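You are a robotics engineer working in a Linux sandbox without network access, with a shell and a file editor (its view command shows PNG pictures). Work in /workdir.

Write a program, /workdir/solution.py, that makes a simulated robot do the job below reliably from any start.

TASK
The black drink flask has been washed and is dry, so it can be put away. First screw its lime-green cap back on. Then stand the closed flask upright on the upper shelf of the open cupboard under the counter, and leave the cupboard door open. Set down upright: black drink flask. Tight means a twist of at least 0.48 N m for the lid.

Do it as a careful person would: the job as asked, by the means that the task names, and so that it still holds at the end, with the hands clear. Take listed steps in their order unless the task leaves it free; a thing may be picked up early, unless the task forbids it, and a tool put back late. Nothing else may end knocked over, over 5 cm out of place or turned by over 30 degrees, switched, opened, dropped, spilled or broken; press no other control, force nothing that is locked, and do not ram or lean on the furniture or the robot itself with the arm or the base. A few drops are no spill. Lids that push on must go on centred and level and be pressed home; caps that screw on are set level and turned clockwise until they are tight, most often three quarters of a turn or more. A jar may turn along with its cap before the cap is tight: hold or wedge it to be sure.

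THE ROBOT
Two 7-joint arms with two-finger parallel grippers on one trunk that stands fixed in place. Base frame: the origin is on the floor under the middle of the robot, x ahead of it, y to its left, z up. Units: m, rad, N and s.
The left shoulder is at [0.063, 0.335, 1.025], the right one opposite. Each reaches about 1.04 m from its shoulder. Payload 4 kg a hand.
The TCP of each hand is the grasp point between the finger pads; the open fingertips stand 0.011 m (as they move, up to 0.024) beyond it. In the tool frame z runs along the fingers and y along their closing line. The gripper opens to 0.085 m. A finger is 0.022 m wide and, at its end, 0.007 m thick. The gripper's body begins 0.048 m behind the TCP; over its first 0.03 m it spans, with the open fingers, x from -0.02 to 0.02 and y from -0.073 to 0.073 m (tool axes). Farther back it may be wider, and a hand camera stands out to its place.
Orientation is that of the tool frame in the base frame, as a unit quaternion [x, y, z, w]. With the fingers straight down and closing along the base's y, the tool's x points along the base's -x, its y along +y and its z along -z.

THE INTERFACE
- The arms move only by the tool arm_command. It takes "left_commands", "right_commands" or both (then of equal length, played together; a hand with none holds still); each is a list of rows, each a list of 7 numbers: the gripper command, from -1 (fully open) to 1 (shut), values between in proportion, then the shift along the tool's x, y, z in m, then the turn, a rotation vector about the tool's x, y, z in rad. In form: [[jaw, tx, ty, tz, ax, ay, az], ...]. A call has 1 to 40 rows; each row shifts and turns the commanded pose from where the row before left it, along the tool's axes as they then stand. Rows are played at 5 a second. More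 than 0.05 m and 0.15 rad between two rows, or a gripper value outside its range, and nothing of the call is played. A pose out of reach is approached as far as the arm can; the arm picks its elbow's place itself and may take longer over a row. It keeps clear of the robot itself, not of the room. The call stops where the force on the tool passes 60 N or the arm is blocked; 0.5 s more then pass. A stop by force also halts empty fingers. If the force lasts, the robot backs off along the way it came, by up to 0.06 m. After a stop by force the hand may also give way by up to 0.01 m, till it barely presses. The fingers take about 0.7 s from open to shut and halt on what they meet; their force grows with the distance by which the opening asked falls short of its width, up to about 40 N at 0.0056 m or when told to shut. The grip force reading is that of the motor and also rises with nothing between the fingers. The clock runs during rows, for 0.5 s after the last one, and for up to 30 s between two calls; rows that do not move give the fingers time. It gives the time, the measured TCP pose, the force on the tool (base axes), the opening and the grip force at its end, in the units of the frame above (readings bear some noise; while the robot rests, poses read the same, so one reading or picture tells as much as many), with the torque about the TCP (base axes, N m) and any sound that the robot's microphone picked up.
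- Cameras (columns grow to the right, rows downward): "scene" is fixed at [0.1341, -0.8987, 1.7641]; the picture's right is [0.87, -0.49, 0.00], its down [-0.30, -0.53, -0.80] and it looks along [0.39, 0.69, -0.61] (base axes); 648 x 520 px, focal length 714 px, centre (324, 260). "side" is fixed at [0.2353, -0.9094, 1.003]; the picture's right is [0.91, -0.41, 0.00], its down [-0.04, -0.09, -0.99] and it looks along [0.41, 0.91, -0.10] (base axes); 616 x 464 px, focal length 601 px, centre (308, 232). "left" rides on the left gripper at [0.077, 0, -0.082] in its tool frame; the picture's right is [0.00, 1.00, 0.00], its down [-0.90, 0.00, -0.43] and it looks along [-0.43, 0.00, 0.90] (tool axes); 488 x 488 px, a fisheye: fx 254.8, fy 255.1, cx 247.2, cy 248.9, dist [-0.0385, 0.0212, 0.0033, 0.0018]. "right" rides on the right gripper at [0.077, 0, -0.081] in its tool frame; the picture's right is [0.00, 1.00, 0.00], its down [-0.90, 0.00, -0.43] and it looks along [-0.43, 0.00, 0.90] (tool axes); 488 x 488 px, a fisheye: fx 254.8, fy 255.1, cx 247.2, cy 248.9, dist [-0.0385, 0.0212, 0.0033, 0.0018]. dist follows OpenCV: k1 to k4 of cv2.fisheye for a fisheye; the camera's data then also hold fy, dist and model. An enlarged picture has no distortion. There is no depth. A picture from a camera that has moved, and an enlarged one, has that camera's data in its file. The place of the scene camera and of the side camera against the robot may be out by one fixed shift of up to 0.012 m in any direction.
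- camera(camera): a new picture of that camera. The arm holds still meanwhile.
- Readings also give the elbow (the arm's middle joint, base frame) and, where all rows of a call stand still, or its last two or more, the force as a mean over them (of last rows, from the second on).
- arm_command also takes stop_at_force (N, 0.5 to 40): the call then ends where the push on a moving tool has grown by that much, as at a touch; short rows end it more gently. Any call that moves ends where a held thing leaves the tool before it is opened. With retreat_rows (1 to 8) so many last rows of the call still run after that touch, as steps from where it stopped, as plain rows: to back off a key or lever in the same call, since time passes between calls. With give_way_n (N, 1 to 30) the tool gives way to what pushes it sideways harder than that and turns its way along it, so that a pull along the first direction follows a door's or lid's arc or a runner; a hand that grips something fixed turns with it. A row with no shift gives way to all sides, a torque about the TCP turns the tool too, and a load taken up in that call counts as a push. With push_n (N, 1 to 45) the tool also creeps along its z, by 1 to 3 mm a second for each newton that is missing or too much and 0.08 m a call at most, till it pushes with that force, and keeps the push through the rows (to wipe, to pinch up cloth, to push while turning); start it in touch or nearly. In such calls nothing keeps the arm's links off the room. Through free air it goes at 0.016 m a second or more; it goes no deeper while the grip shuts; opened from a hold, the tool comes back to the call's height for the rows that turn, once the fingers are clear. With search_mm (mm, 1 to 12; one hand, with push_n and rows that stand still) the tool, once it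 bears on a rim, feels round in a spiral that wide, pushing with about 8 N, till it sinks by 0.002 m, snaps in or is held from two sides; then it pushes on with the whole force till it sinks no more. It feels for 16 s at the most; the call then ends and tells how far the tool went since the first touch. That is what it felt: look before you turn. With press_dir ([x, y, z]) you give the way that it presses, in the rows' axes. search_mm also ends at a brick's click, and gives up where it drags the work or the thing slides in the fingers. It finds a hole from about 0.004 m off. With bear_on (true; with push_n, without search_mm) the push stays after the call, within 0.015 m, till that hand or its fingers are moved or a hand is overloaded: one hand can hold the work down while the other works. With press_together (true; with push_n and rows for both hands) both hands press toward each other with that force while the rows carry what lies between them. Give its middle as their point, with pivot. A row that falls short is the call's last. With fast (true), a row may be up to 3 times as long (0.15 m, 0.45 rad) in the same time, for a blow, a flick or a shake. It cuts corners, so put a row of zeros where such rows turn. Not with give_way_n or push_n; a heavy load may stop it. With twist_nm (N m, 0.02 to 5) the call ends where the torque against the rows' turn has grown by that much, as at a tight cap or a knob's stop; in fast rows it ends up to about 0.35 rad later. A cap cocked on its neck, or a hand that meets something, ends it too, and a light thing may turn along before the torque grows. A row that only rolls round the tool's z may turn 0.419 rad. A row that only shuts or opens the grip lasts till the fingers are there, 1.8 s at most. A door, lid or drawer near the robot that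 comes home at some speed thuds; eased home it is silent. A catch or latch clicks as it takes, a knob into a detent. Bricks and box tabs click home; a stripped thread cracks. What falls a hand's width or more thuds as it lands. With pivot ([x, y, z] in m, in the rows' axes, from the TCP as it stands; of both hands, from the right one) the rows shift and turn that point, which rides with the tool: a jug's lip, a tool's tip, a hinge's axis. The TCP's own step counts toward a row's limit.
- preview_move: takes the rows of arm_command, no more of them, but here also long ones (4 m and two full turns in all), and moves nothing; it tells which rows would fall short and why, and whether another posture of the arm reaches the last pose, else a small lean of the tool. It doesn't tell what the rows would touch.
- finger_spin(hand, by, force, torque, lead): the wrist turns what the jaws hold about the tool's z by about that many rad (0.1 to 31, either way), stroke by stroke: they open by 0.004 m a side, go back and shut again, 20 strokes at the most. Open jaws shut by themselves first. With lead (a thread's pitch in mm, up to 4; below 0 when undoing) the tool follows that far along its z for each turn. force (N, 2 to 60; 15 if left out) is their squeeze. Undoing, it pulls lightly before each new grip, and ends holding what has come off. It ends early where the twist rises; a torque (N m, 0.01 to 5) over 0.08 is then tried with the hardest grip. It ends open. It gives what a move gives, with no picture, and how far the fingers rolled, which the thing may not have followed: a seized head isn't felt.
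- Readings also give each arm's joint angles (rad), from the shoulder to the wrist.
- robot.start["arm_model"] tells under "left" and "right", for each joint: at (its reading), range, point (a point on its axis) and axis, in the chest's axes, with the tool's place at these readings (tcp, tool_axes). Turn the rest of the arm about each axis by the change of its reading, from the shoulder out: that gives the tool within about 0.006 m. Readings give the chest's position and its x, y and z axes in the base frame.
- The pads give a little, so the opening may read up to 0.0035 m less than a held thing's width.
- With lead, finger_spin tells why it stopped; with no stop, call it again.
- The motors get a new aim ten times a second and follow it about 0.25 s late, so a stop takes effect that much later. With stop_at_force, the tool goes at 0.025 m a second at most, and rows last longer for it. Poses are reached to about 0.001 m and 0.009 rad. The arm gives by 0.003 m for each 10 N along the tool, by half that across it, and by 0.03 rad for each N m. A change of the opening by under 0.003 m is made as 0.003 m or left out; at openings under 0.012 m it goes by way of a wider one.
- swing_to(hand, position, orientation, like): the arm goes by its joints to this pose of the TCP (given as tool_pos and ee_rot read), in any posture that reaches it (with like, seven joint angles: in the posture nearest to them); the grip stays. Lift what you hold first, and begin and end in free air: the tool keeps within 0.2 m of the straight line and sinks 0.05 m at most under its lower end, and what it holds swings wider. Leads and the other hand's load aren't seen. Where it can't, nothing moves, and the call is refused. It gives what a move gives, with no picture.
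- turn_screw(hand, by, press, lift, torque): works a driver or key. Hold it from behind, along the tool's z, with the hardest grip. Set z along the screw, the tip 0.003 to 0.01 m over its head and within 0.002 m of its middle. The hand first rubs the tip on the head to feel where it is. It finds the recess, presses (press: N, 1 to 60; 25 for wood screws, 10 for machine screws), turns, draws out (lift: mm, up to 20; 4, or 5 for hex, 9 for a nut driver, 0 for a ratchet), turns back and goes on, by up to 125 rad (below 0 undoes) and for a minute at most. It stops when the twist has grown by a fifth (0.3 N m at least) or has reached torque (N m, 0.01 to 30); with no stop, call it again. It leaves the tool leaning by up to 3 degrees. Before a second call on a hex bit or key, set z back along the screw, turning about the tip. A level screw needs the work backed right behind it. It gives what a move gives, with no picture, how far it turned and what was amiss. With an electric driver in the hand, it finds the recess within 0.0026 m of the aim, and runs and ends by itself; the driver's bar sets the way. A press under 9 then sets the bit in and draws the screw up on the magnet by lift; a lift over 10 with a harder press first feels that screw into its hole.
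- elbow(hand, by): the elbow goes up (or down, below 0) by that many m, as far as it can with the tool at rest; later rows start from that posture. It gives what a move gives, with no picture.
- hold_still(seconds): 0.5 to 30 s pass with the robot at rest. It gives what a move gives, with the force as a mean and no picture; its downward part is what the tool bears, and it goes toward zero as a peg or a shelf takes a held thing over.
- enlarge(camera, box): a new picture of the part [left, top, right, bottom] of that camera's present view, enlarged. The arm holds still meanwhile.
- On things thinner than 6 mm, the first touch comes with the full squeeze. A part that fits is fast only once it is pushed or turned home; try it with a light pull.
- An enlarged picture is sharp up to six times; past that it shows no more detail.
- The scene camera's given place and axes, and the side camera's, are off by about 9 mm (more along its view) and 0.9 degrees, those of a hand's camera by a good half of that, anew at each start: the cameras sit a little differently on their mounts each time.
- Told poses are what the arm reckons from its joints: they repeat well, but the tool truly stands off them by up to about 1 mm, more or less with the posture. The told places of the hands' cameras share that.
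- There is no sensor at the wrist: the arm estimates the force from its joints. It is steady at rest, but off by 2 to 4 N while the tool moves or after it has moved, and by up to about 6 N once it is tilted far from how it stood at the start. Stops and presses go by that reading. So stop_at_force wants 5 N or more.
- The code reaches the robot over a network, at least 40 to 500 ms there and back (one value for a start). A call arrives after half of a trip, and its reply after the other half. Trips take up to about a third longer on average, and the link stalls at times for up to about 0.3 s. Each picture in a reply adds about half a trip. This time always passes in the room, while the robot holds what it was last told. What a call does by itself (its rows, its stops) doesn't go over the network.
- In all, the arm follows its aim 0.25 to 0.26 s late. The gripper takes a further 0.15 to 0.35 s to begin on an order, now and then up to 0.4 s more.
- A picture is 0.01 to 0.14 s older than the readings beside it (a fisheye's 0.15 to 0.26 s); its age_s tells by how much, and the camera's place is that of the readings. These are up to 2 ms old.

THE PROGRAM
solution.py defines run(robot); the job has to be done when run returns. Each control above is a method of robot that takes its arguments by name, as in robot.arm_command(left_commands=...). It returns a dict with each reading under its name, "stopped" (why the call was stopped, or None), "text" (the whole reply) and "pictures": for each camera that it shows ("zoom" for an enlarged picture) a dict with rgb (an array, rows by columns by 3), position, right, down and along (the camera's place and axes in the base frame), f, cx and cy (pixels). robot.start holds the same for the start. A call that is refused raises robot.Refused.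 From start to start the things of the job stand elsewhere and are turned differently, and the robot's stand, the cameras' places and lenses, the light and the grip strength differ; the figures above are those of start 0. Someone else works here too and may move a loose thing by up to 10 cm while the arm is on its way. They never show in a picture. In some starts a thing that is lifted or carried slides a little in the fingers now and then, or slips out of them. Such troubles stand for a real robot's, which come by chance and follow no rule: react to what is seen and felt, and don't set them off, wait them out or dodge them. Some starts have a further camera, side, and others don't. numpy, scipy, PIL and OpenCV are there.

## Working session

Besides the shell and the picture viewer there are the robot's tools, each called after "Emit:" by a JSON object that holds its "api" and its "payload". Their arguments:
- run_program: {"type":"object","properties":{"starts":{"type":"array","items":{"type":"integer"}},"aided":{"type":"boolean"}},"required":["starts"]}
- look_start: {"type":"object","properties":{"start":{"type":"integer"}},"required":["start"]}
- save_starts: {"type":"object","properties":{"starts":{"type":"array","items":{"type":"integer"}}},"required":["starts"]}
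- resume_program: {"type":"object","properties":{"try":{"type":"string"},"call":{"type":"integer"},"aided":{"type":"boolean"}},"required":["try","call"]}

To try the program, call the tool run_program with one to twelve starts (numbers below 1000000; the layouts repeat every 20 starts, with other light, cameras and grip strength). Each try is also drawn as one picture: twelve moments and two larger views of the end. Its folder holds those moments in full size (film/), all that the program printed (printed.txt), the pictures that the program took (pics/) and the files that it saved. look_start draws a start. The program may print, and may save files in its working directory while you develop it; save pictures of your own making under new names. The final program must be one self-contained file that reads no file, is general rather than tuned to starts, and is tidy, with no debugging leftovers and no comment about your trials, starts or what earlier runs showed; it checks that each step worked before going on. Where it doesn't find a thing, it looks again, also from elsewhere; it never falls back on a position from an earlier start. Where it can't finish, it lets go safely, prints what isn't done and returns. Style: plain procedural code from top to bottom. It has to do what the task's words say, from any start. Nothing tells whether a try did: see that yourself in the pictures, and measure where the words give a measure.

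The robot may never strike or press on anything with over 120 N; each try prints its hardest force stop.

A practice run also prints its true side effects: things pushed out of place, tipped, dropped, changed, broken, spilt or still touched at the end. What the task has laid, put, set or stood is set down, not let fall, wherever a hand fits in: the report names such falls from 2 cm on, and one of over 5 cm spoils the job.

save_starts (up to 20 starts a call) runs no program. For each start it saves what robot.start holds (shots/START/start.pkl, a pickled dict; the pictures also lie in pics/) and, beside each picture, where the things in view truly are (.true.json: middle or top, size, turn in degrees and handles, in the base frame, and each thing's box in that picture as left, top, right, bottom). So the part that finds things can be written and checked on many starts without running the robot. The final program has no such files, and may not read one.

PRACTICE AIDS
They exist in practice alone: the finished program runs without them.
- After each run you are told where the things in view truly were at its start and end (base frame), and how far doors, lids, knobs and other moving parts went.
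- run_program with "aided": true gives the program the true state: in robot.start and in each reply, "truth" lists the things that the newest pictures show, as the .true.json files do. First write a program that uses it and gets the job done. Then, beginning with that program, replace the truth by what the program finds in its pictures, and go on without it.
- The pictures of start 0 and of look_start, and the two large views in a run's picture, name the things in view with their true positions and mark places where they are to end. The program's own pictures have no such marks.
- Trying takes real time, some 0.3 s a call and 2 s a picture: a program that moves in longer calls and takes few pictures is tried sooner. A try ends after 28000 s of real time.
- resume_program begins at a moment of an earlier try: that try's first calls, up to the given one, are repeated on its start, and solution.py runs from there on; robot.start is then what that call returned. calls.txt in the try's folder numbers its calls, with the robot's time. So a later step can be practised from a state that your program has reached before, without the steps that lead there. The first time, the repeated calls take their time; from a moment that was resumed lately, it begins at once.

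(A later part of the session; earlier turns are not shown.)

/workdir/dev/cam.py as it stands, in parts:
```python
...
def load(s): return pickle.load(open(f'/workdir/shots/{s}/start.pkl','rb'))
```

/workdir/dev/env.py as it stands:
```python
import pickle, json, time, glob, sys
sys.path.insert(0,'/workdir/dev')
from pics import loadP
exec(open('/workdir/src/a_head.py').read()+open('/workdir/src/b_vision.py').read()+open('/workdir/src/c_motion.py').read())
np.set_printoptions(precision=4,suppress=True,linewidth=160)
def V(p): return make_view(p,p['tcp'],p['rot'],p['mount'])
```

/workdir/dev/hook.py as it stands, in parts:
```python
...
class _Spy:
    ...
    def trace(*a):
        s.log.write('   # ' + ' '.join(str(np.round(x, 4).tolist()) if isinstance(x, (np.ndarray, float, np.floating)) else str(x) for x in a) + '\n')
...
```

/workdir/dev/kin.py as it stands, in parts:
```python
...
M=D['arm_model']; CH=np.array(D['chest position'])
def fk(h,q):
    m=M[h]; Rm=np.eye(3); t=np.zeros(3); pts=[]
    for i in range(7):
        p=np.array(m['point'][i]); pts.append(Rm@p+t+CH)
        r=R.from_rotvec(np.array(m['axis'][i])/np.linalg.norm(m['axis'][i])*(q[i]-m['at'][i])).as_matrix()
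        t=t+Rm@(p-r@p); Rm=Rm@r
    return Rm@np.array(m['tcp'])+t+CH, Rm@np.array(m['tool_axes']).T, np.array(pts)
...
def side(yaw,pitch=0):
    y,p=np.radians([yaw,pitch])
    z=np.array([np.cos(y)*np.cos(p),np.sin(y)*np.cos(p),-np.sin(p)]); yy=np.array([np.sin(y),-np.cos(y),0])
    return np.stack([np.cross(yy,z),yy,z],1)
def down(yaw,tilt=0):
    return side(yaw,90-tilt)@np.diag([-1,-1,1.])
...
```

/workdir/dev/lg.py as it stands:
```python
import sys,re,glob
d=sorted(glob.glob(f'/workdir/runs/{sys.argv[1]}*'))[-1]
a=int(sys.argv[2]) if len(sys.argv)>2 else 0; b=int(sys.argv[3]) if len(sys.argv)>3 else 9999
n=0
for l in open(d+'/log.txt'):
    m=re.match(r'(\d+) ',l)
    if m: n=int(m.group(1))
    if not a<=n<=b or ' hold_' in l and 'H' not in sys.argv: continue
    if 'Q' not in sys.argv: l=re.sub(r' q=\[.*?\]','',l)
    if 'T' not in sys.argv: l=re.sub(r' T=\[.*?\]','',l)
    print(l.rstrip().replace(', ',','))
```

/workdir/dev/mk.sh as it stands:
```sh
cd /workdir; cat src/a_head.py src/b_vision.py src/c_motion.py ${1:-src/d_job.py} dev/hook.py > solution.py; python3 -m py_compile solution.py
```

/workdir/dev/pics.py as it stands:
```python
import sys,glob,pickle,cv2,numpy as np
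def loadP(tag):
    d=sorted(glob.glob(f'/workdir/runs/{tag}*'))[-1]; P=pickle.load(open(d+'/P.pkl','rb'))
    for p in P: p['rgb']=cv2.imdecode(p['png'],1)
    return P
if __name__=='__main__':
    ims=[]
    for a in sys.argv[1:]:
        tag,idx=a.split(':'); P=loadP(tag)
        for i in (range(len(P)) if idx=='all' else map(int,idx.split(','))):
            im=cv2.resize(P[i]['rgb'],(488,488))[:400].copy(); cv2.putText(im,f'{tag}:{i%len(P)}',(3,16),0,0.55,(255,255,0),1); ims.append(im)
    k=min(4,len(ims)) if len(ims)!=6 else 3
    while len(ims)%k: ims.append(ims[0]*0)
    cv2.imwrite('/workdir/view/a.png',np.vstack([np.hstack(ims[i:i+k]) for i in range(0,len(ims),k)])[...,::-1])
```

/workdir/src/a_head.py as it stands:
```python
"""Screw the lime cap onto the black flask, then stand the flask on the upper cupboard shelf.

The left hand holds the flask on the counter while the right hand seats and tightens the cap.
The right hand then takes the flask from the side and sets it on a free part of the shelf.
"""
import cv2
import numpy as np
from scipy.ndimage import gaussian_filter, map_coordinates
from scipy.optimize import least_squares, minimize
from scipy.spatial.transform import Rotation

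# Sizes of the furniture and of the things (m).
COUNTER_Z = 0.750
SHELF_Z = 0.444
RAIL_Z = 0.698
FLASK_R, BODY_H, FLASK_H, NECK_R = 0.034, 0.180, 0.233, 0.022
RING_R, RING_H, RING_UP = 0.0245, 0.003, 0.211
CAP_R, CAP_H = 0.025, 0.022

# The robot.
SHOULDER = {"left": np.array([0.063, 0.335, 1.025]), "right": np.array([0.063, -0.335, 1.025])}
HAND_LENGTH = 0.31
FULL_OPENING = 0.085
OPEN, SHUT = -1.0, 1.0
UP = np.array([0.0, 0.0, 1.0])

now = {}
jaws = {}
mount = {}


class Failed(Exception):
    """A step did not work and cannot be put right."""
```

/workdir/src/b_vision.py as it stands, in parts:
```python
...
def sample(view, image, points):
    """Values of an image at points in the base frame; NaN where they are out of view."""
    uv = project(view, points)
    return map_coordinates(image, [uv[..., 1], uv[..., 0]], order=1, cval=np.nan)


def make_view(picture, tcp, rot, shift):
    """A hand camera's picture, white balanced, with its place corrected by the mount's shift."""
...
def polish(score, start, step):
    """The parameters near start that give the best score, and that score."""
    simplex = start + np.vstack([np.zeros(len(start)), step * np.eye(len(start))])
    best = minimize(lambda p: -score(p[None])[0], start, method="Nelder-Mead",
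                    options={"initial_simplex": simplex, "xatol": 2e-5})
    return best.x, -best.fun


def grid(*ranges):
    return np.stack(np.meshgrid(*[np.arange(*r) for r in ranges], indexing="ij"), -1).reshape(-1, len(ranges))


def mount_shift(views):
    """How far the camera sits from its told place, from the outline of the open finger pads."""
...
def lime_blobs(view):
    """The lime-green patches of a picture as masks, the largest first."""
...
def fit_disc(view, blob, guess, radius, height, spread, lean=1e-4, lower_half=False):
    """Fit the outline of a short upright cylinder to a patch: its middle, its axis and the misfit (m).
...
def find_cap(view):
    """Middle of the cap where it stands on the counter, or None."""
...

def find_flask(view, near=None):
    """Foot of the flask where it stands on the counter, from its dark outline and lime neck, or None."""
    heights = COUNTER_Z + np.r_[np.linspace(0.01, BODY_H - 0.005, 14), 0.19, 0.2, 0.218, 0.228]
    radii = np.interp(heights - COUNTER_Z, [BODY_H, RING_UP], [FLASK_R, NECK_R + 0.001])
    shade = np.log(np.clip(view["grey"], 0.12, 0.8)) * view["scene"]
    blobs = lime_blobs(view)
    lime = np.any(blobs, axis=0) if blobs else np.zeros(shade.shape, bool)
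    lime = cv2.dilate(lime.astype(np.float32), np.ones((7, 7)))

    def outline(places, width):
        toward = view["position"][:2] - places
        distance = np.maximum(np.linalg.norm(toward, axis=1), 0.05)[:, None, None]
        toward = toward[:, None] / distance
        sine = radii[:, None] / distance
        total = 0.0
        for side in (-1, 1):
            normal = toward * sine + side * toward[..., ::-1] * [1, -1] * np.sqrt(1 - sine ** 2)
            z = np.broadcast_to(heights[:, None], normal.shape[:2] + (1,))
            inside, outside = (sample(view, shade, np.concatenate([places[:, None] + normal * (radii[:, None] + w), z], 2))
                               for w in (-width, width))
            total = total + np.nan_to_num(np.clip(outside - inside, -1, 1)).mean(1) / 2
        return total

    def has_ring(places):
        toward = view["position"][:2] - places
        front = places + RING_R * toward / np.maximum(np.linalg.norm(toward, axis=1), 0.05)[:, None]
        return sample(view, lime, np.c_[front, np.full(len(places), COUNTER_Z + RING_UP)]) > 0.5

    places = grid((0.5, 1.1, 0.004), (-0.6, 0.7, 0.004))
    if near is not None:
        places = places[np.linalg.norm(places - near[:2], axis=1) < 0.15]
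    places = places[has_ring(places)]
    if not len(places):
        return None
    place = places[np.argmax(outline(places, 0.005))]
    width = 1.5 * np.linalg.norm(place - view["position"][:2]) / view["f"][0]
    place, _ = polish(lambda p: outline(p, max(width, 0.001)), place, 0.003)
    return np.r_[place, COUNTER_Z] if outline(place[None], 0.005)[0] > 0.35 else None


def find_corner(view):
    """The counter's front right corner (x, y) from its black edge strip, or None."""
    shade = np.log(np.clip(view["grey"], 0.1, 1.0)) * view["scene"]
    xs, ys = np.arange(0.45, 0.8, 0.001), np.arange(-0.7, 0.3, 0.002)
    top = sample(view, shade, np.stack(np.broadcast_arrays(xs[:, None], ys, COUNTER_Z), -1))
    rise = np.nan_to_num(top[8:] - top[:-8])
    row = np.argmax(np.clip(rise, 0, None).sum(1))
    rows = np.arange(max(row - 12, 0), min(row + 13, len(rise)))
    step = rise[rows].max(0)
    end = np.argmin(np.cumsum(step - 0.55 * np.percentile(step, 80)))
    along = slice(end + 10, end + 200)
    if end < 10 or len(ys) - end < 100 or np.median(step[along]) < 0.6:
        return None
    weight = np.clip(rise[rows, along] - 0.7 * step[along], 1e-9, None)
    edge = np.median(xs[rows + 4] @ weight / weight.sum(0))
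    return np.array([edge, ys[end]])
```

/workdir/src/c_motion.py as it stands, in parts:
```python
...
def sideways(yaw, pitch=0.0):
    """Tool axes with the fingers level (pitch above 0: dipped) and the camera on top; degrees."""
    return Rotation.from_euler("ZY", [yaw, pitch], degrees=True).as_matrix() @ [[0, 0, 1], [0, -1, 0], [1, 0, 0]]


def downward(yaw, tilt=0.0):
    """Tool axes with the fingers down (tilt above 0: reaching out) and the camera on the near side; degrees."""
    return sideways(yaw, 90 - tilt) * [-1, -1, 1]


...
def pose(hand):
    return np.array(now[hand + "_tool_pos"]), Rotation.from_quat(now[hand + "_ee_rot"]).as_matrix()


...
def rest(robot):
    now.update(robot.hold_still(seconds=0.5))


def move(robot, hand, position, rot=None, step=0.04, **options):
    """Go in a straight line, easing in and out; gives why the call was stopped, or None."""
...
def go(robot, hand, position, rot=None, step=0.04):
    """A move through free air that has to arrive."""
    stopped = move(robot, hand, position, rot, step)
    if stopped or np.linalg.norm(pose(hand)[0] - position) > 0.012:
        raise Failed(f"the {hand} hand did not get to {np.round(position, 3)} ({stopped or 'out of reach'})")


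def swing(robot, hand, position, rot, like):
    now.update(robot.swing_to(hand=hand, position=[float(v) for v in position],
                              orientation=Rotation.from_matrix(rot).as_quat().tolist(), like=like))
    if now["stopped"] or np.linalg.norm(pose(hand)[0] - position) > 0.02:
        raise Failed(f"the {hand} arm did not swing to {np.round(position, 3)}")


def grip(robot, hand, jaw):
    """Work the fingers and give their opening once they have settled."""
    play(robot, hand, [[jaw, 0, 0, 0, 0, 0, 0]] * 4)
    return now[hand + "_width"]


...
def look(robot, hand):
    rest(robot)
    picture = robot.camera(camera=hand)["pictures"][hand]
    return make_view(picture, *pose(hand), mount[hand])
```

View /workdir/start0/pics/000_scene.png

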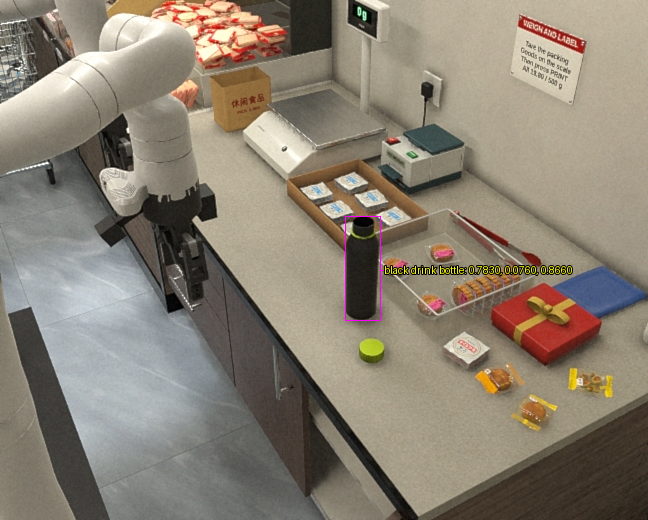

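View /workdir/start0/pics/000_side.png

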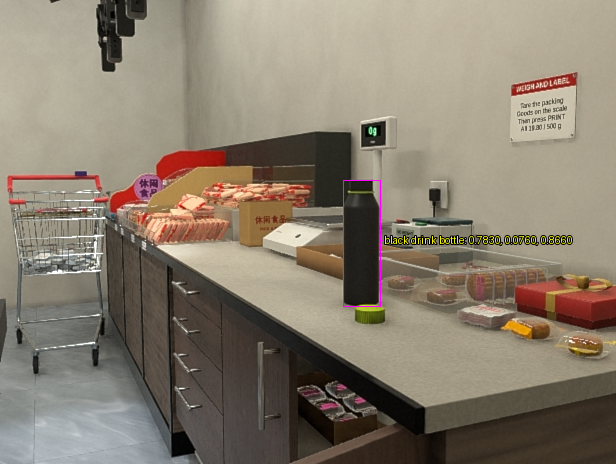

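```bash
cd /workdir; cat dev/kin.py dev/k2.py; ls shots/0 shots/0/*; cat shots/0/pics/*scene*.true.json | head -c 3000; for s in 13 1 2 3 4 5; do echo; echo $s; cat runs/006_start$s/printed.txt; done
```

```text
import numpy as np, pickle
from scipy.spatial.transform import Rotation as R
from scipy.optimize import least_squares
D=pickle.load(open('/workdir/shots/0/start.pkl','rb'))
M=D['arm_model']; CH=np.array(D['chest position'])
def fk(h,q):
    m=M[h]; Rm=np.eye(3); t=np.zeros(3); pts=[]
    for i in range(7):
        p=np.array(m['point'][i]); pts.append(Rm@p+t+CH)
        r=R.from_rotvec(np.array(m['axis'][i])/np.linalg.norm(m['axis'][i])*(q[i]-m['at'][i])).as_matrix()
        t=t+Rm@(p-r@p); Rm=Rm@r
    return Rm@np.array(m['tcp'])+t+CH, Rm@np.array(m['tool_axes']).T, np.array(pts)
def ik(h,pos,rot,q0,w=0.01):
    lo,hi=np.array(M[h]['range']).T
    def f(q):
        p,r,_=fk(h,q)
        return np.r_[(p-pos)*3,R.from_matrix(r@rot.T).as_rotvec(),w*(q-q0)]
    s=least_squares(f,np.clip(q0,lo+.06,hi-.06),bounds=(lo+.05,hi-.05))
    p,r,pts=fk(h,s.x)
    return s.x,np.linalg.norm(p-pos),R.from_matrix(r@rot.T).magnitude(),pts
def side(yaw,pitch=0):
    y,p=np.radians([yaw,pitch])
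    z=np.array([np.cos(y)*np.cos(p),np.sin(y)*np.cos(p),-np.sin(p)]); yy=np.array([np.sin(y),-np.cos(y),0])
    return np.stack([np.cross(yy,z),yy,z],1)
def down(yaw,tilt=0):
    return side(yaw,90-tilt)@np.diag([-1,-1,1.])
if __name__=='__main__':
    np.set_printoptions(precision=2,suppress=True,linewidth=150)
    print(side(0),down(0))
    for h,pos,rot,q0 in [
      ('right',[0.52,-0.15,0.62],side(0,20),[0.5,1.2,0,1.5,0,-1,-0.6]),
      ('right',[0.50,-0.15,0.60],side(0,35),[0.5,1.2,0,1.5,0,-1,-0.6]),
      ('right',[0.52,-0.15,0.58],side(-35,0),[0.5,1.2,0,1.5,0,-1,-0.6]),
      ('right',[0.73,-0.15,0.58],side(0,0),[0.5,1.2,0,1.5,0,-1,-0.6]),
      ('right',[0.79,-0.25,0.58],side(-10,0),[0.5,1.2,0,1.5,0,-1,-0.6]),
      ('left',[0.62,0.24,0.87],side(-60,0),[0.,1.,0,1.8,0,-1,-0.6]),
      ('left',[0.62,0.24,0.87],side(-30,0),[0.,1.,0,1.8,0,-1,-0.6]),
      ('left',[0.85,0.28,0.87],side(-30,0),[0.,1.,0,1.8,0,-1,-0.6]),
      ('left',[0.68,-0.2,0.87],side(-50,0),[0.,1.,0,1.8,0,-1,-0.6]),
      ('left',[0.53,-0.15,0.87],side(-45,0),[0.,1.,0,1.8,0,-1,-0.6]),
      ('left',[0.53,-0.15,0.57],side(-45,0),[0.,1.,0,1.8,0,-1,-0.6]),
      ('left',[0.78,-0.15,0.57],side(-35,0),[0.,1.,0,1.8,0,-1,-0.6]),
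      ('right',[0.69,-0.2,1.0],down(0,0),[0.2,1.,0,1,0,1,2.5]),
      ('right',[0.78,0,0.76],down(25,20),[0.2,1.,0,1,0,1,2.5]),
      ]:
        q,e,er,pts=ik(h,np.array(pos),rot,np.array(q0,float)); print(h,pos,q,'err %.3f %.3f'%(e,er),'elb',pts[3],'wr',pts[5])
import sys; sys.path.insert(0,'dev')
from kin import *
np.set_printoptions(precision=2,suppress=True,linewidth=150)
def ik0(h,pos,rot,q0,j3=0):
    lo,hi=np.array(M[h]['range']).T
    def f(q):
        p,r,_=fk(h,q)
        return np.r_[(p-pos)*3,R.from_matrix(r@rot.T).as_rotvec(),0.1*(q[2]-j3)]
    s=least_squares(f,np.clip(q0,lo+.06,hi-.06),bounds=(lo+.02,hi-.02))
    p,r,pts=fk(h,s.x)
    return s.x,np.linalg.norm(p-pos),R.from_matrix(r@rot.T).magnitude(),pts
L=[-0.5,0.8,0,1.9,1.2,-1.5,-0.3]; Rr=[0.8,1,0,2,-1,-1.5,-0.3]
for h,pos,rot,q0 in [
 ('left',[0.52,0.42,1.10],side(-50,-10),L),('left',[0.5,0.42,1.10],side(-55,10),L),
 ('left',[0.50,0.41,0.9],side(-55,-10),L),('left',[0.62,0.24,0.9],side(-55,-10),L),('left',[0.52,0.17,0.9],side(-55,-10),L),('left',[0.64,0.0,0.9],side(-55,-10),L),
 ('left',[0.86,0.28,0.9],side(-55,-10),L),('left',[0.95,0.28,0.9],side(-40,-10),L),('left',[0.75,0.44,0.9],side(-55,-10),L),('left',[0.69,-0.2,0.9],side(-75,-10),L),
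 ('right',[0.55,-0.2,1.1],side(-25,0),Rr),('right',[0.52,-0.15,0.885],side(-25,0),Rr),('right',[0.67,-0.2,0.885],side(-25,0),Rr),('right',[0.53,-0.2,0.75],side(-25,0),Rr),
 ('right',[0.53,-0.2,0.585],side(-25,0),Rr),('right',[0.53,-0.33,0.585],side(-20,0),Rr),('right',[0.53,0.04,0.585],side(-20,0),Rr),('right',[0.56,0.04,0.585],side(0,0),Rr),('right',[0.79,0.04,0.585],side(5,0),Rr),('right',[0.79,-0.33,0.585],side(-15,0),Rr),
 ('right',[0.51,-0.15,0.58],side(-15,15),Rr),
 ]:
    q,e,er,pts=ik0(h,np.array(pos),rot,np.array(q0,float)); print(h,pos,q,'err %.3f %.3f'%(e,er),'elb',pts[3],'wr',pts[5])
shots/0/start.pkl

shots/0:
pics
start.pkl

shots/0/pics:
000_left.json
000_left.png
000_left.true.json
000_right.json
000_right.png
000_right.true.json
000_scene.json
000_scene.png
000_scene.true.json
000_side.json
000_side.png
000_side.true.json
{"time_s": 0.0, "things": [{"name": "black drink bottle", "centre": [0.783, 0.076, 0.866], "size": [0.068, 0.068, 0.233], "yaw": 146.0, "tilt": 0, "foot_top_z": [0.75, 0.983], "box": [345, 216, 380, 320]}]}
13
F 38.7 0.0676 28.6 2.4 [59.8 -0.3 11.1] | F 42.1 0.0676 28.8 -0.7 [59.8 -0.  11.2] | F 45.9 0.0676 28.5 0.6 [59.8 -0.5 11. ] | F 50.0 0.0676 28.7 -0.3 [59.7 -0.5 10.9] | F 54.2 0.0676 28.1 -0.6 [60.  -0.2 11.1] | F 58.3 0.0612 27.3 3.8 [11.4  4.2  6.6] | F 62.2 0.056 25.4 1.3 None | 
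C 0.0496 [ 3.   0.3 13.5] [ 0.04 -0.02] | C 0.0496 [ 2.7  0.1 13.7] [ 0.04 -0.02] | C 0.0496 [ 2.2 -0.1 14.5] [ 0.03 -0.01] | C 0.0496 [ 2.3 -0.  14.7] [ 0.03 -0.  ] | C 0.0496 [ 3.2  0.8 12. ] [ 0.01 -0.06] | 
1
F 31.8 0.0668 36.0 -0.1 [61.3  0.1 11.7] | F 34.4 0.0668 35.9 -2.0 [61.5 -0.3 11.8] | F 37.6 0.0668 36.0 -1.6 [61.4  0.  11.5] | F 41.2 0.0668 36.3 -1.6 [61.  -0.1 11.4] | F 44.6 0.0668 36.4 -2.1 [61.1 -0.3 11.7] | F 48.4 0.0668 36.8 -1.3 [61.4 -0.1 11.7] | F 51.5 0.0668 36.9 -1.9 [61.4 -0.3 11.7] | 
C 0.0497 [4.8 0.6 6.3] [-0.07 -0.05] | C 0.0497 [5.8 1.3 4.3] [-0.07 -0.12] | C 0.0497 [4.7 0.9 7.3] [ 0.01 -0.14] | C 0.0497 [3.4 0.2 7.6] [-0.15 -0.03] | C 0.0497 [7.  1.5 1.7] [-0.05 -0.11] | 
2
F 34.4 0.0672 31.9 1.9 [59.9 -0.6 10.6] | F 37.4 0.0672 32.1 0.4 [59.8 -0.4 10.5] | F 41.1 0.0672 32.0 0.7 [60.  -0.3 10.8] | F 45.1 0.0672 31.4 1.3 [59.8  0.  10.2] | F 48.9 0.0672 31.8 1.1 [59.9 -0.4 10.6] | F 52.3 0.0672 31.2 0.7 [59.5 -0.9 10.2] | F 55.8 0.0672 31.8 1.5 [59.7 -0.4 10.8] | 
C 0.0496 [4.6 0.1 7.4] [-0.07 -0.06] | C 0.0496 [3.9 0.2 8.6] [-0.06 -0.11] | C 0.0496 [4.8 0.5 9.3] [ 0.04 -0.18] | C 0.0496 [4.3 0.9 9. ] [ 0.02 -0.15] | C 0.0496 [ 3.9 -0.   7.8] [-0.11 -0.03] | 
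3
F 32.8 0.0664 33.3 -1.4 [60.4 -1.4 12.1] | F 35.4 0.0664 32.6 -2.1 [60.7 -1.3 12.3] | F 38.3 0.0664 32.7 -1.5 [60.7 -1.1 11.7] | F 41.9 0.0664 32.1 -2.1 [60.1 -1.7 11.4] | F 45.4 0.0661 30.7 -2.4 [60.4 -1.  10.9] | F 48.4 0.0661 30.4 -1.9 [60.4 -0.9 10.9] | F 51.5 0.0661 30.1 -2.2 [60.2 -0.8 10.7] | 
C 0.0496 [2.7 0.2 8.2] [-0.09 -0.03] | C 0.0496 [2.6 0.  8.4] [-0.08 -0.07] | stopped in row 6 (right hand): the held thing left the tool; the commanded pose is now the measured one
C 0.0 [ 56.   65.9 200. ] [0.08 0.03] | C 0.0 [ 67.8 -54.5 229.6] [-0.17  0.08] | C 0.0 [ 27.   96.4 142.6] [ 0.03 -0.01] | 
4
F 41.1 0.0655 23.6 1.4 [60.   0.2  9.2] | F 45.1 0.0655 23.6 -0.3 [59.9  0.3  9.8] | F 49.2 0.0655 24.0 -0.9 [60.1  0.1  9.1] | F 54.2 0.0651 23.5 -2.3 [55.7 -0.4  5.3] | F 60.2 0.0588 23.2 4.0 [ 9.  -2.8 12.4] | F 65.6 0.0465 23.7 0.3 None | F 70.0 0.0451 21.2 1.5 None | 
C 0.0497 [6.6 0.7 3.5] [-0.08 -0.14] | C 0.0497 [6.  1.  4.2] [-0.1  -0.16] | C 0.0497 [5.6 0.8 5. ] [-0.08 -0.11] | C 0.0497 [7.5 1.3 2. ] [-0.01 -0.22] | C 0.0497 [6.8 0.8 1.8] [-0.12 -0.15] | 
5
F 32.8 0.0669 39.8 -1.5 [58.9 -0.7  9.4] | F 36.1 0.0659 39.3 -3.6 [21.6 -0.5  1. ] | stopped in row 5 (left hand): the held thing left the tool; the commanded pose is now the measured one
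F 39.3 0.0 32.0 -2.0 None | F 43.0 0.0 31.7 -1.4 None | F 46.6 0.0 31.9 -0.7 None | F 49.8 0.0 31.2 -0.3 None | F 53.2 0.0 31.7 -0.8 None | 
C 0.0496 [10.1  1.1 -2.4] [ 0.06 -0.14] | stopped in row 4 (right hand): the held thing left the tool; the commanded pose is now the measured one
C 0.0 [28.6 -0.9 48.8] [ 0.03 -0.01] | C 0.0 [ 29.7 200.4 249.1] [0.01 0.04] | C 0.0 [ 29.4  47.6 249.3] [0.04 0.01] | C 0.0 [ -7.9 199.8 155.3] [0.01 0.01] | 
```

```bash
cd /workdir; cat > dev/k3.py <<'E'
import sys; sys.path.insert(0,'/workdir/dev')
from kin import *
np.set_printoptions(precision=2,suppress=True,linewidth=150)
def ik0(h,pos,rot,q0,j3=0):
    lo,hi=np.array(M[h]['range']).T
    def f(q):
        p,r,_=fk(h,q)
        return np.r_[(p-pos)*3,R.from_matrix(r@rot.T).as_rotvec(),0.1*(q[2]-j3)]
    s=least_squares(f,np.clip(q0,lo+.06,hi-.06),bounds=(lo+.02,hi-.02))
    p,r,pts=fk(h,s.x)
    return s.x,np.linalg.norm(p-pos),R.from_matrix(r@rot.T).magnitude(),pts
L=[-0.5,0.8,0,1.9,1.2,-1.5,-0.3]; Rr=[0.8,1,0,2,-1,-1.5,-0.3]; Rd=[0.3,1,0,1,0,1,2.3]
def show(items):
    for h,pos,rot,q0 in items:
        q,e,er,pts=ik0(h,np.array(pos),rot,np.array(q0,float)); print(h,pos,q,'err %.3f %.3f'%(e,er),'elb',pts[3],'wr',pts[5],'%.3f'%np.linalg.norm(pts[5]-pts[1]))
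E
cat > /tmp/a.py <<'E'
exec(open('/workdir/dev/k3.py').read())
print(M['right']['range'])
show([('right',[0.78,0,0.775],down(0,35),Rd),('right',[0.745,0.14,1.03],down(0,35),Rd),('right',[0.745,0.14,1.03],down(15,35),Rd),('right',[0.745,0.14,1.03],down(20,35),Rd),('right',[0.745,0.14,1.03],down(20,40),Rd),
('right',[0.73,-0.15,0.775],down(0,30),Rd),('right',[0.70,-0.01,1.03],down(10,30),Rd),('right',[0.70,-0.2,1.03],down(0,0),Rd),('right',[0.70,-0.2,1.0],down(20,0),Rd),('right',[0.70,-0.2,1.0],down(-70,0),Rd),
('left',[0.745,0.14,0.9],side(-65,-10),L),('left',[0.745,0.14,0.9],side(-75,-10),L),('left',[0.70,-0.2,0.9],side(-75,-10),L)])
E
python3 /tmp/a.py; python3 - <<'E'
import json,glob
for s in range(20):
    t=json.load(open(glob.glob(f'/workdir/shots/{s}/pics/*scene.true.json')[0]))['things']
    print(s,[ (x['name'][:6],x['centre'][:2]) for x in t],end='; ')
E
ls runs/004_start0; cat runs/004_start*/printed.txt | head -20
```

```text
[[-3.05433, 3.05433], [-2.19911, 2.19911], [-3.05433, 3.05433], [0.03491, 2.53073], [-3.05433, 3.05433], [-2.04204, 2.04204], [-3.05433, 3.05433]]
right [0.78, 0, 0.775] [0.54 1.12 0.   1.07 0.65 0.51 2.09] err 0.000 0.000 elb [ 0.39 -0.14  1.21] wr [ 0.6  -0.    1.03] 0.635
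right [0.745, 0.14, 1.03] [0.75 1.19 0.   0.05 0.4  1.43 2.44] err 0.002 0.005 elb [ 0.35 -0.07  1.18] wr [0.57 0.14 1.28] 0.735
right [0.745, 0.14, 1.03] [ 0.69  1.   -0.    0.48  0.27  1.11  2.66] err 0.000 0.000 elb [ 0.34 -0.11  1.25] wr [0.57 0.09 1.28] 0.714
right [0.745, 0.14, 1.03] [ 0.67  0.97 -0.    0.54  0.21  1.06  2.78] err 0.000 0.000 elb [ 0.34 -0.12  1.26] wr [0.58 0.08 1.28] 0.709
right [0.745, 0.14, 1.03] [ 0.68  0.89 -0.    0.76  0.28  0.85  2.7 ] err 0.000 0.000 elb [ 0.32 -0.13  1.29] wr [0.56 0.07 1.27] 0.684
right [0.73, -0.15, 0.775] [0.33 0.93 0.   1.49 0.63 0.28 2.24] err 0.000 0.000 elb [ 0.38 -0.22  1.28] wr [ 0.58 -0.15  1.04] 0.546
right [0.7, -0.01, 1.03] [ 0.54  0.67 -0.    1.09  0.23  0.9   2.68] err 0.000 0.000 elb [ 0.29 -0.2   1.36] wr [ 0.55 -0.04  1.3 ] 0.631
right [0.7, -0.2, 1.03] [0.2  0.98 0.   0.34 0.   1.83 2.94] err 0.000 0.000 elb [ 0.4  -0.27  1.26] wr [ 0.7  -0.2   1.34] 0.725
right [0.7, -0.2, 1.0] [ 0.02  0.97 -0.75  0.62  0.61  1.67  3.03] err 0.009 0.036 elb [ 0.4  -0.33  1.27] wr [ 0.69 -0.19  1.31] 0.700
right [0.7, -0.2, 1.0] [0.2  0.94 0.   0.5  0.   1.69 1.72] err 0.000 0.000 elb [ 0.4  -0.27  1.27] wr [ 0.7  -0.2   1.31] 0.712
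left [0.745, 0.14, 0.9] [-0.16  1.34 -0.    1.29  1.24 -1.59 -0.49] err 0.000 0.000 elb [0.46 0.4  1.12] wr [0.62 0.42 0.85] 0.590
left [0.745, 0.14, 0.9] [-0.17  1.42 -0.    1.04  1.39 -1.65 -0.69] err 0.000 0.000 elb [0.47 0.41 1.09] wr [0.67 0.43 0.85] 0.640
left [0.7, -0.2, 0.9] [ 0.4   1.41 -0.    1.07  0.93 -1.33 -0.53] err 0.000 0.000 elb [0.45 0.18 1.09] wr [0.62 0.09 0.85] 0.634
0 [('black ', [0.783, 0.076])]; 1 [('black ', [0.659, 0.153])]; 2 [('black ', [0.7, 0.157])]; 3 [('black ', [0.622, 0.244])]; 4 [('black ', [0.665, 0.287])]; 5 [('black ', [0.8, 0.257])]; 6 [('black ', [0.76, 0.007])]; 7 [('black ', [0.721, 0.153]), ('lid', [0.73, -0.15])]; P.pkl
calls.txt
film
film.png
pics
printed.txt
solution.py
[-1.552, 1.192, -1.37, 1.85, -0.408, 0.648, 1.813]
[1.417, 0.054, 0.778, 2.129, 0.965, 0.504, -1.41]
[0.716, 2.023, -0.454, 1.216, 2.293, 1.969, -2.981] [0.3509, -0.0862, 0.843] [0.5408, -0.1002, 0.5602]
[-1.553, 1.197, -1.374, 1.847, -0.398, 0.649, 1.803]
[1.445, 0.056, 0.812, 2.126, 0.949, 0.503, -1.389]
[0.714, 2.023, -0.461, 1.215, 2.293, 1.97, -2.978] [0.3512, -0.086, 0.8429] [0.54, -0.0998, 0.56]
[-1.552, 1.189, -1.365, 1.852, -0.421, 0.649, 1.831]
[1.333, 0.051, 0.691, 2.128, 0.97, 0.508, -1.414]
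[0.716, 2.025, -0.459, 1.215, 2.295, 1.972, -2.976] [0.3498, -0.0858, 0.8431] [0.54, -0.0992, 0.5605]
[-1.552, 1.197, -1.37, 1.85, -0.407, 0.649, 1.806]
[1.429, 0.054, 0.799, 2.122, 0.934, 0.503, -1.375]
[0.717, 2.025, -0.456, 1.213, 2.29, 1.967, -2.976] [0.3499, -0.0851, 0.8429] [0.5399, -0.0997, 0.559]
[-1.55, 1.201, -1.372, 1.845, -0.398, 0.653, 1.808]
[1.415, 0.054, 0.782, 2.124, 0.944, 0.506, -1.382]
[0.714, 2.023, -0.459, 1.218, 2.297, 1.969, -2.978] [0.3511, -0.086, 0.8439] [0.54, -0.0996, 0.56]
[-1.548, 1.203, -1.372, 1.841, -0.4, 0.656, 1.812]
[1.386, 0.052, 0.749, 2.124, 0.955, 0.508, -1.396]
[0.716, 2.019, -0.461, 1.218, 2.288, 1.967, -2.972] [0.3511, -0.0849, 0.8448] [0.5399, -0.0997, 0.5603]
[-1.552, 1.194, -1.367, 1.852, -0.415, 0.648, 1.822]
[1.517, 0.056, 0.892, 2.131, 0.949, 0.492, -1.386]Traceback (most recent call last):
  File "<stdin>", line 4, in <module>
KeyError: 'centre'
```

```bash
cd /workdir; cat > dev/x2.py <<'E'
def ring_in(view, guess):
    for b in lime_blobs(view)[:3]:
        m,a,e=fit_disc(view,b,guess,RING_R,RING_H,0.05,lower_half=True)
        if e<0.001 and np.linalg.norm(m-guess)<0.06: return m
def cap_in(view, guess, spread=0.05):
    for b in lime_blobs(view)[:3]:
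        m,a,e=fit_disc(view,b,guess,CAP_R,CAP_H,spread)
        if e<0.002 and np.linalg.norm(m-guess)<0.06: return m
def run(robot):
    now.update(robot.start)
    first = {}
    for hand in SHOULDER:
        jaws[hand], mount[hand] = OPEN, np.zeros(3)
        first[hand] = make_view(robot.start["pictures"][hand], *pose(hand), mount[hand])
    go(robot, "right", [0.5, -0.17, 1.05], downward(0, 30))
    swing(robot, "left", [0.5, 0.42, 1.1], sideways(-55, 10), [-0.91, 0.54, 0, 1.85, 1.91, -1.64, -0.71])
    for hand in SHOULDER:
        mount[hand], sc = mount_shift([look(robot, hand), first[hand]])
    view = look(robot, "right")
    corner, cap = find_corner(view), find_cap(view)
    flask = find_flask(look(robot, "left"))
    rot = sideways(-55, -10)
    ahead = sideways(-55)[:, 2]
    for back in (0.2, 0.08, -0.003):
        go(robot, "left", flask + 0.15 * UP - back * ahead, rot)
        v=look(robot,'left'); flask = find_flask(v, flask); r=ring_in(v,flask+RING_UP*UP); trace(flask,r)
        if r is not None and back<0.1: flask[:2]=r[:2]
    grip(robot, "left", SHUT)
    v=look(robot,'left'); r=ring_in(v,flask+RING_UP*UP); trace(r)
    spot=np.array([corner[0]+0.085,cap[1]+0.135,COUNTER_Z])
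    go(robot,'left',pose('left')[0]+0.01*UP)
    go(robot,'left',spot+0.16*UP,sideways(-70,-10),0.02)
    move(robot,'left',spot+0.145*UP,step=0.003,stop_at_force=6)
    grip(robot, "left", OPEN); go(robot,'left',spot+0.15*UP); grip(robot, "left", SHUT)
    v=look(robot,'left'); ring=ring_in(v,spot+RING_UP*UP); trace(spot,ring)
    rot = downward(10, 35)
    for up in (0.1, 0.03, 0.0):
        go(robot, "right", cap + (0.002 + up) * UP - 0.013 * rot[:, 2], rot)
        cap = find_cap(look(robot, "right")); trace(cap)
    grip(robot, "right", SHUT)
    v=look(robot,'right'); cap=find_cap(v); trace(cap)
    off=cap-pose('right')[0]; trace(off@rot)
    go(robot,'right',pose('right')[0]+0.01*UP)
    look(robot,'right')
    go(robot,'right',np.r_[pose('right')[0][:2],ring[2]+0.047-off[2]],step=0.03)
    look(robot,'right'); look(robot,'left')
    go(robot,'right',ring+0.042*UP-off,step=0.03)
    for h in ('left','right'):
        v=look(robot,h); trace(cap_in(v,pose('right')[0]+off),pose('right')[0]+off,ring_in(v,ring))
    for i in range(12):
        st=move(robot,'right',pose('right')[0]-0.003*UP,step=0.003,stop_at_force=6)
        rest(robot); trace(pose('right')[0]+off-ring,now['right_wrist_force'],now['left_wrist_force'])
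        if st: break
    look(robot,'right'); look(robot,'left')
    grip(robot,'right',OPEN)
    look(robot,'right'); look(robot,'left')
    go(robot,'right',pose('right')[0]+0.03*UP-0.03*rot[:,2])
    for h in ('left','right'):
        v=look(robot,h); trace(cap_in(v,ring+0.015*UP))
E
sh dev/mk.sh dev/x2.py
```

```text
(no output)
```

Emit:
{"api": "run_program", "payload": {"starts": [1]}}

```text
start 1: the program crashed; ended at 29 s after 19 calls; force stops 0; side effects: none; picture: runs/007_start1/film.png
truly, at the start (base frame, m): black drink bottle middle [0.659, 0.153, 0.866], turned 132.0 degrees
truly, at the end (base frame, m): black drink bottle middle [0.659, 0.153, 0.866], turned 132.0 degrees; lid middle [0.73, -0.05, 0.761], turned -90.0 degrees; mooncake middle [0.92, 0.15, 0.766], turned -65.0 degrees; mooncake middle [0.912, 0.0, 0.766], turned -82.0 degrees; blue-label pastry middle [0.925, 0.319, 0.766], turned -95.0 degrees; clear display tub middle [0.992, 0.068, 0.787], turned -90.0 degrees; mooncake middle [0.975, -0.03, 0.784], turned -90.0 degrees; red-label pastry middle [0.895, -0.145, 0.762], turned -78.0 degrees; mooncake middle [1.001, -0.03, 0.784], turned -90.0 degrees; blue-label pastry middle [0.925, 0.422, 0.766], turned -89.0 degrees; mooncake middle [1.05, 0.14, 0.766], turned -105.0 degrees; mooncake middle [1.027, -0.03, 0.784], turned -90.0 degrees; blue-label pastry middle [1.033, 0.319, 0.766], turned -86.0 degrees; cardboard stock tray middle [0.98, 0.42, 0.775], turned -90.0 degrees; mooncake middle [1.053, -0.03, 0.784], turned -90.0 degrees
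Traceback (most recent call last):
  File "solution.py", line 400, in run
    try: _run(s)
         ~~~~^^^
  File "solution.py", line 336, in run
    v=look(robot,'left'); flask = find_flask(v, flask); r=ring_in(v,flask+RING_UP*UP); trace(flask,r)
                                                                    ~~~~~^~~~~~~~~~~
TypeError: unsupported operand type(s) for +: 'NoneType' and 'float'
```

```bash
cd /workdir; python3 dev/lg.py 007_start1 8 30; python3 dev/pics.py 007_start1:3,4,5,6
```

```text
8 camera right pic2
10 camera left pic3
11 arm_c l t=22.1 p=[0.5532,0.3081,0.9008] w=0.0851 g=0.1 F=[-1.4,2.5,-0.1]
13 camera left pic4
   # [0.6676,0.145,0.75] [0.6733,0.1348,0.959]
14 arm_c l t=24.9 p=[0.6224,0.2111,0.8994] w=0.0851 g=0.1 F=[-2.1,2.7,0.6]
16 camera left pic5
   # [0.6621,0.1497,0.75] [0.662,0.1494,0.961]
17 arm_c l t=27.5 p=[0.664,0.1468,0.9001] w=0.0851 g=0.1 F=[-1.2,1.6,0.0]
19 camera left pic6
```

View /workdir/view/a.png

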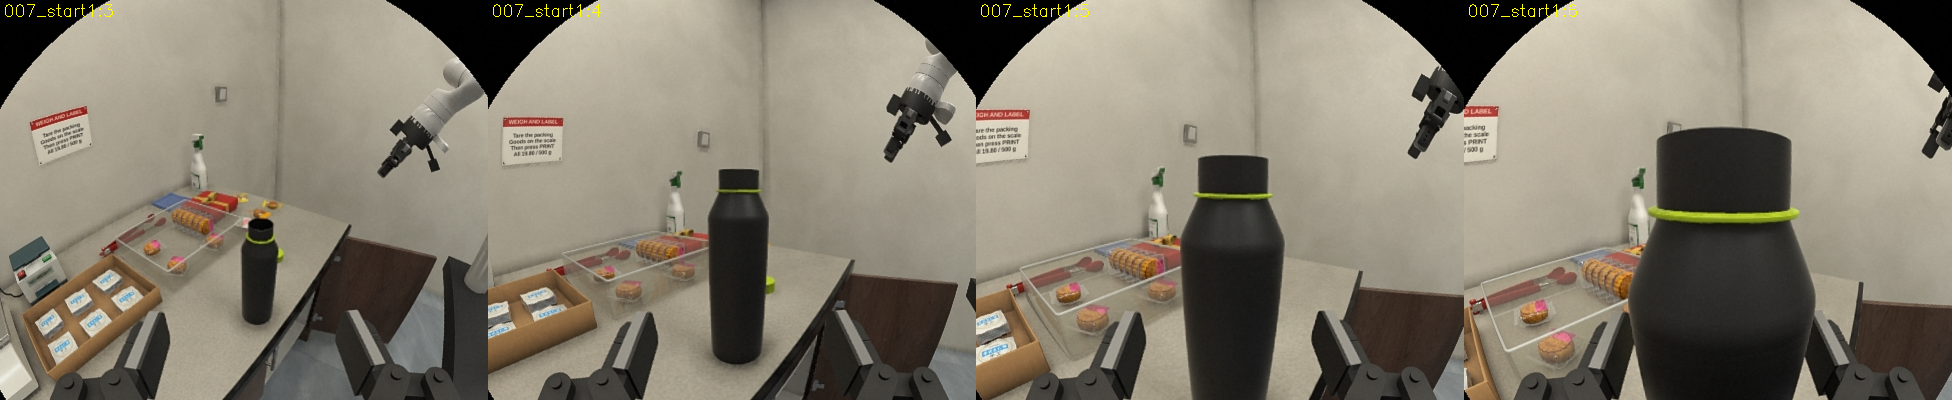

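```bash
cd /workdir; cat dev/t1.py; cat > /tmp/a.py <<'E'
exec(open('/workdir/dev/env.py').read())
P=loadP('007_start1'); truth=np.array([0.659,0.153,0.75])
v=V(P[6]); print(P[6]['mount'], v['position'])
# measure the profile: silhouette half-widths against height, using the true place
for i in (4,5,6):
  v=V(P[i]); out=[]
  to=v['position'][:2]-truth[:2]; d=np.linalg.norm(to); to/=d; pe=np.array([-to[1],to[0]])
  for h in (0.1,0.15,0.165,0.17,0.175,0.18,0.185,0.19,0.195,0.2,0.205,0.216,0.222,0.23):
    e=[]
    for s in (-1,1):
        rs=np.arange(0.015,0.045,0.0001); sn=rs/d
        pts=np.c_[truth[:2]+rs[:,None]*(to*sn[:,None]+s*pe*np.sqrt(1-sn**2)[:,None]),np.full(len(rs),0.75+h)]
        g=sample(v,v['grey'],pts); k=int(d/255/0.0001)+1; gr=g[2*k:]-g[:-2*k]; e.append(rs[k+np.nanargmax(gr)])
    out.append('%.3f:%.1f(%.1f)'%(h,np.mean(e)*1000,(e[1]-e[0])*500))
  print(i,' '.join(out))
  for b in lime_blobs(v)[:2]: print(fit_disc(v,b,truth+RING_UP*UP,RING_R,RING_H,0.05,lower_half=True)[::2])
E
python3 /tmp/a.py
```

```text
import pickle, json, time, glob, sys
exec(open('src/a_head.py').read()+open('src/b_vision.py').read())
np.set_printoptions(precision=1,suppress=True,linewidth=160)
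capT={0:(.73,-.05),1:(.73,-.05),2:(.73,0),3:(.73,-.05),4:(.73,-.05),5:(.78,0),6:(.73,-.1),7:(.73,-.15),8:(.73,-.05),9:(.78,-.1)}
f=lambda a,b:None if a is None else (a[:2]-b)*1000
for s in range(10):
    P=pickle.load(open(f'runs/004_start{s}/P.pkl','rb')); t0=time.time()
    T=[x for x in json.load(open(f'shots/{s}/pics/000_scene.true.json'))['things'] if 'bottle' in x['name']][0]['centre'][:2]
    for h in ('left','right'):
        Q=[p for p in P if p['hand']==h]
        sh,sc=mount_shift([make_view(p,p['tcp'],p['rot'],np.zeros(3)) for p in Q[:2]])
        V=[make_view(p,p['tcp'],p['rot'],sh) for p in Q[:4]]
        print(s,h[0],sh*1000,'%.2f'%sc,'cap',*[f(find_cap(v),capT[s]) for v in V],'fl',*[f(find_flask(v),T) for v in V],*(['cor']+[f(find_corner(v),capT[s]) for v in V] if h=='right' else []))
print(time.time()-t0)
[-0.004  -0.0091  0.0006] [0.6141 0.2234 0.9707]
4 0.100:38.8(2.4) 0.150:32.9(-2.2) 0.165:33.5(-2.3) 0.170:33.4(-2.3) 0.175:33.3(-2.4) 0.180:33.2(-2.4) 0.185:32.0(-2.4) 0.190:29.7(-2.5) 0.195:27.4(-2.5) 0.200:25.2(-2.6) 0.205:22.9(-2.5) 0.216:21.2(-2.1) 0.222:21.7(-2.6) 0.230:21.7(-2.7)
(array([0.6732, 0.1349, 0.959 ]), np.float64(0.0002974219157686453))
(array([ 1.0675, -0.7481,  0.3898]), np.float64(0.0023000604894757404))
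5 0.100:33.7(-1.0) 0.150:33.5(-0.8) 0.165:33.4(-0.6) 0.170:33.5(-0.4) 0.175:33.4(-0.7) 0.180:33.5(-0.5) 0.185:35.8(-3.7) 0.190:30.5(-0.6) 0.195:28.1(-0.4) 0.200:25.8(-0.7) 0.205:23.2(-0.7) 0.216:21.5(-0.5) 0.222:21.7(-0.4) 0.230:21.4(-0.6)
(array([0.662 , 0.1494, 0.961 ]), np.float64(0.00024435256470621813))
6 0.100:27.9(-5.5) 0.150:33.6(0.3) 0.165:38.6(-5.4) 0.170:42.5(0.3) 0.175:38.2(-0.2) 0.180:33.5(0.5) 0.185:34.6(-1.1) 0.190:34.7(-3.0) 0.195:35.3(-6.2) 0.200:26.7(-0.2) 0.205:24.2(-0.2) 0.216:21.6(0.5) 0.222:21.5(0.5) 0.230:21.5(0.5)
(array([0.659 , 0.152 , 0.9619]), np.float64(0.0001499703176558803))
```

```bash
cd /workdir; python3 - <<'E'
s=open('src/b_vision.py').read()
a=s.index('def find_flask'); b=s.index('def find_corner')
s=s[:a]+'''def find_flask(view, near=None):
    """Foot of the flask where it stands on the counter, from its dark outline and lime neck, or None."""
    heights = np.r_[np.linspace(0.01, 0.13, 8), np.linspace(0.14, 0.175, 6), 0.188, 0.193, 0.198, 0.203]
    radii = np.interp(heights, [BODY_H, RING_UP - 0.002], [FLASK_R, NECK_R]) - 0.0005
    blobs = lime_blobs(view)
    if not blobs:
        return None

    def outline(places, image, width):
        toward = view["position"][:2] - places
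        distance = np.maximum(np.linalg.norm(toward, axis=1), 0.05)[:, None, None]
        toward = toward[:, None] / distance
        sine = radii[:, None] / distance
        steps = []
        for side in (-1, 1):
            normal = toward * sine + side * toward[..., ::-1] * [1, -1] * np.sqrt(1 - sine ** 2)
            z = np.broadcast_to(COUNTER_Z + heights[:, None], normal.shape[:2] + (1,))
            inside, outside = (sample(view, image, np.dstack([places[:, None] + normal * (radii[:, None] + w), z]))
                               for w in (-width, width))
            steps.append(np.clip(outside - inside, -1, 1))
        return np.nansum(steps, (0, 2)) / np.maximum(np.isfinite(steps).sum((0, 2)), len(heights) * 1.3)

    places = grid((0.5, 1.1, 0.004), (-0.6, 0.7, 0.004))
    if near is not None:
        places = places[np.linalg.norm(places - near[:2], axis=1) < 0.15]
    toward = view["position"][:2] - places
    distance = np.maximum(np.linalg.norm(toward, axis=1), 0.05)
    front = np.c_[places + RING_R * toward / distance[:, None], np.full(len(places), COUNTER_Z + RING_UP)]
    from_lime = cv2.distanceTransform((~np.any(blobs, axis=0)).astype(np.uint8), cv2.DIST_L2, 3)
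    places = places[sample(view, from_lime, front) < 3 + 0.004 * view["f"][0] / distance]
    if not len(places):
        return None
    shade = np.log(np.clip(view["grey"], 0.12, 0.8)) * view["scene"]
    place = places[np.argmax(outline(places, shade, 0.004))]
    pixel = np.linalg.norm(place - view["position"][:2]) / view["f"][0]
    for width in (max(0.002, 1.5 * pixel), pixel):
        place, _ = polish(lambda p: outline(p, view["grey"] * view["scene"], width), place, 0.002)
    return np.r_[place, COUNTER_Z] if outline(place[None], shade, 0.003 + pixel)[0] > 0.4 else None


'''+s[b:]
open('src/b_vision.py','w').write(s)
s=open('src/a_head.py').read().replace('0.034, 0.180, 0.233','0.034, 0.183, 0.233'); open('src/a_head.py','w').write(s)
E
cat > dev/t3.py <<'E'
exec(open('/workdir/dev/env.py').read())
np.set_printoptions(precision=1)
def T(s): return np.array([x for x in json.load(open(f'/workdir/shots/{s%20}/pics/000_scene.true.json'))['things'] if 'bottle' in x['name']][0]['centre'][:2])
for tag,s,idx in [('007_start1',1,(3,4,5,6))]+[(f'006_start{s}',s,(3,4,5,6,7)) for s in (13,2,3,4,5)]:
    P=loadP(tag); print(tag,end=' ')
    for i in idx:
        f=find_flask(V(P[i])); print(None if f is None else (f[:2]-T(s))*1000,end=' ')
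    print()
E
python3 dev/t3.py; python3 dev/t1.py | sed 's/ cap .* fl / fl /; s/cor.*//'
```

```text
007_start1 [4.1 1.9] [2.2 1.3] [0.1 1.1] [ 1.5 -1.2] 
006_start13 [ 8.5 -4.9] [0.7 1.2] [-0.3  1.2] [-0.1  0.5] [0.8 0.4] 
006_start2 [-0.9 -2.1] [ 1.5 -2.6] [ 0.8 -1. ] [ 0.7 -0.1] [ 1.4 -1. ] 
006_start3 [ 2.6 -2.9] [ 2.4 -0.8] [ 1.1 -0.4] [ 2.9 -1.9] [ 4.7 -3.4] 
006_start4 [ 3.7 -7.3] [ 0.2 -2.8] [ 0.2 -0.8] [ 0.4 -0.3] [ 0.2 -1.7] 
006_start5 [ 2.9 -3.5] [ 2.2 -4.1] [ 0.8 -1.8] [ 0.6 -1.4] [ 1.8 -2. ] 
0 l [-0.9  1.4 -0.9] 0.40 fl [22.2 -2.5] [1.7 0.4] [0.5 2.5]
0 r [-2.8 -3.7  7.9] 0.47 fl [16.5  9.3] [3.6 5.8] [ 9.2 -3. ] None 
1 l [-3.4 -7.8  0.2] 0.43 fl [ 4.9 -4.8] [ 3.7 -1.4] [1.3 7.9]
1 r [0.  2.3 9.5] 0.53 fl None [0.2 0.8] [-2.  -0.3] None 
2 l [-5.2  1.   3.3] 0.43 fl [6.9 2.4] [ 6. -5.] [ 2.7 -1.1]
2 r [ 0.3  3.6 18. ] 0.41 fl None [ 3.7 -4.1] [-2.6  2.4] None 
3 l [-1.5 -1.6  2.5] 0.37 fl [7.  0.1] [ 9.4 -4.3] [ 2.6 -3.2]
3 r [1.7 3.8 7.7] 0.51 fl None [5.6 5.5] None None 
4 l [-0.1  3.3  1.2] 0.36 fl [2.3 2.1] [ 6.  -4.8] [ 4.8 -6.1]
4 r [-0.8 -4.3  6.9] 0.51 fl None [ 0.6 -5.7] None None 
5 l [4.1 1.5 4.9] 0.42 fl [ 7.7 -2.6] [ 4.3 -2.6] [ 4.6 -3.4]
5 r [-10.1   0.2  -9.7] 0.49 fl None [-11.7 -16.5] [-0.  -3.3] None 
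6 l [-0.4 -1.7 -1.3] 0.46 fl [1.2 1.5] [ 4.4 -1. ] [0.1 6.1]
6 r [ 0.1  0.1 -9.3] 0.46 fl None [6.2 2. ] [4.4 2.6] [ 0.9 -0.6] 
7 l [ 4.4  2.2 -5.8] 0.39 fl None [ 0.9 -4.4] [-1.4 -0.7]
7 r [-2.3 -2.1  3.1] 0.48 fl None [13.8  7.4] [-2.3  2.4] None 
8 l [-0.8  4.6  4.2] 0.45 fl None [ 3.  -9.3] [-0.1 -5.8]
8 r [-8.4  5.7 -1.1] 0.36 fl None [-1.   2.5] [4.2 1.7] None 
9 l [ 3.   1.9 -6.5] 0.46 fl [5.2 1. ] [ 1.7 -8.5] [-1.7 -4.3]
9 r [-2.5  3.8 23.2] 0.53 fl None [2.9 3. ] [-3.7 -0.2] None 
1.8827967643737793
```

```bash
cd /workdir; sed -i 's/if r is not None and back<0.1: flask/if r is not None and back<0.01: flask/' dev/x2.py; sh dev/mk.sh dev/x2.py
```

```text
(no output)
```

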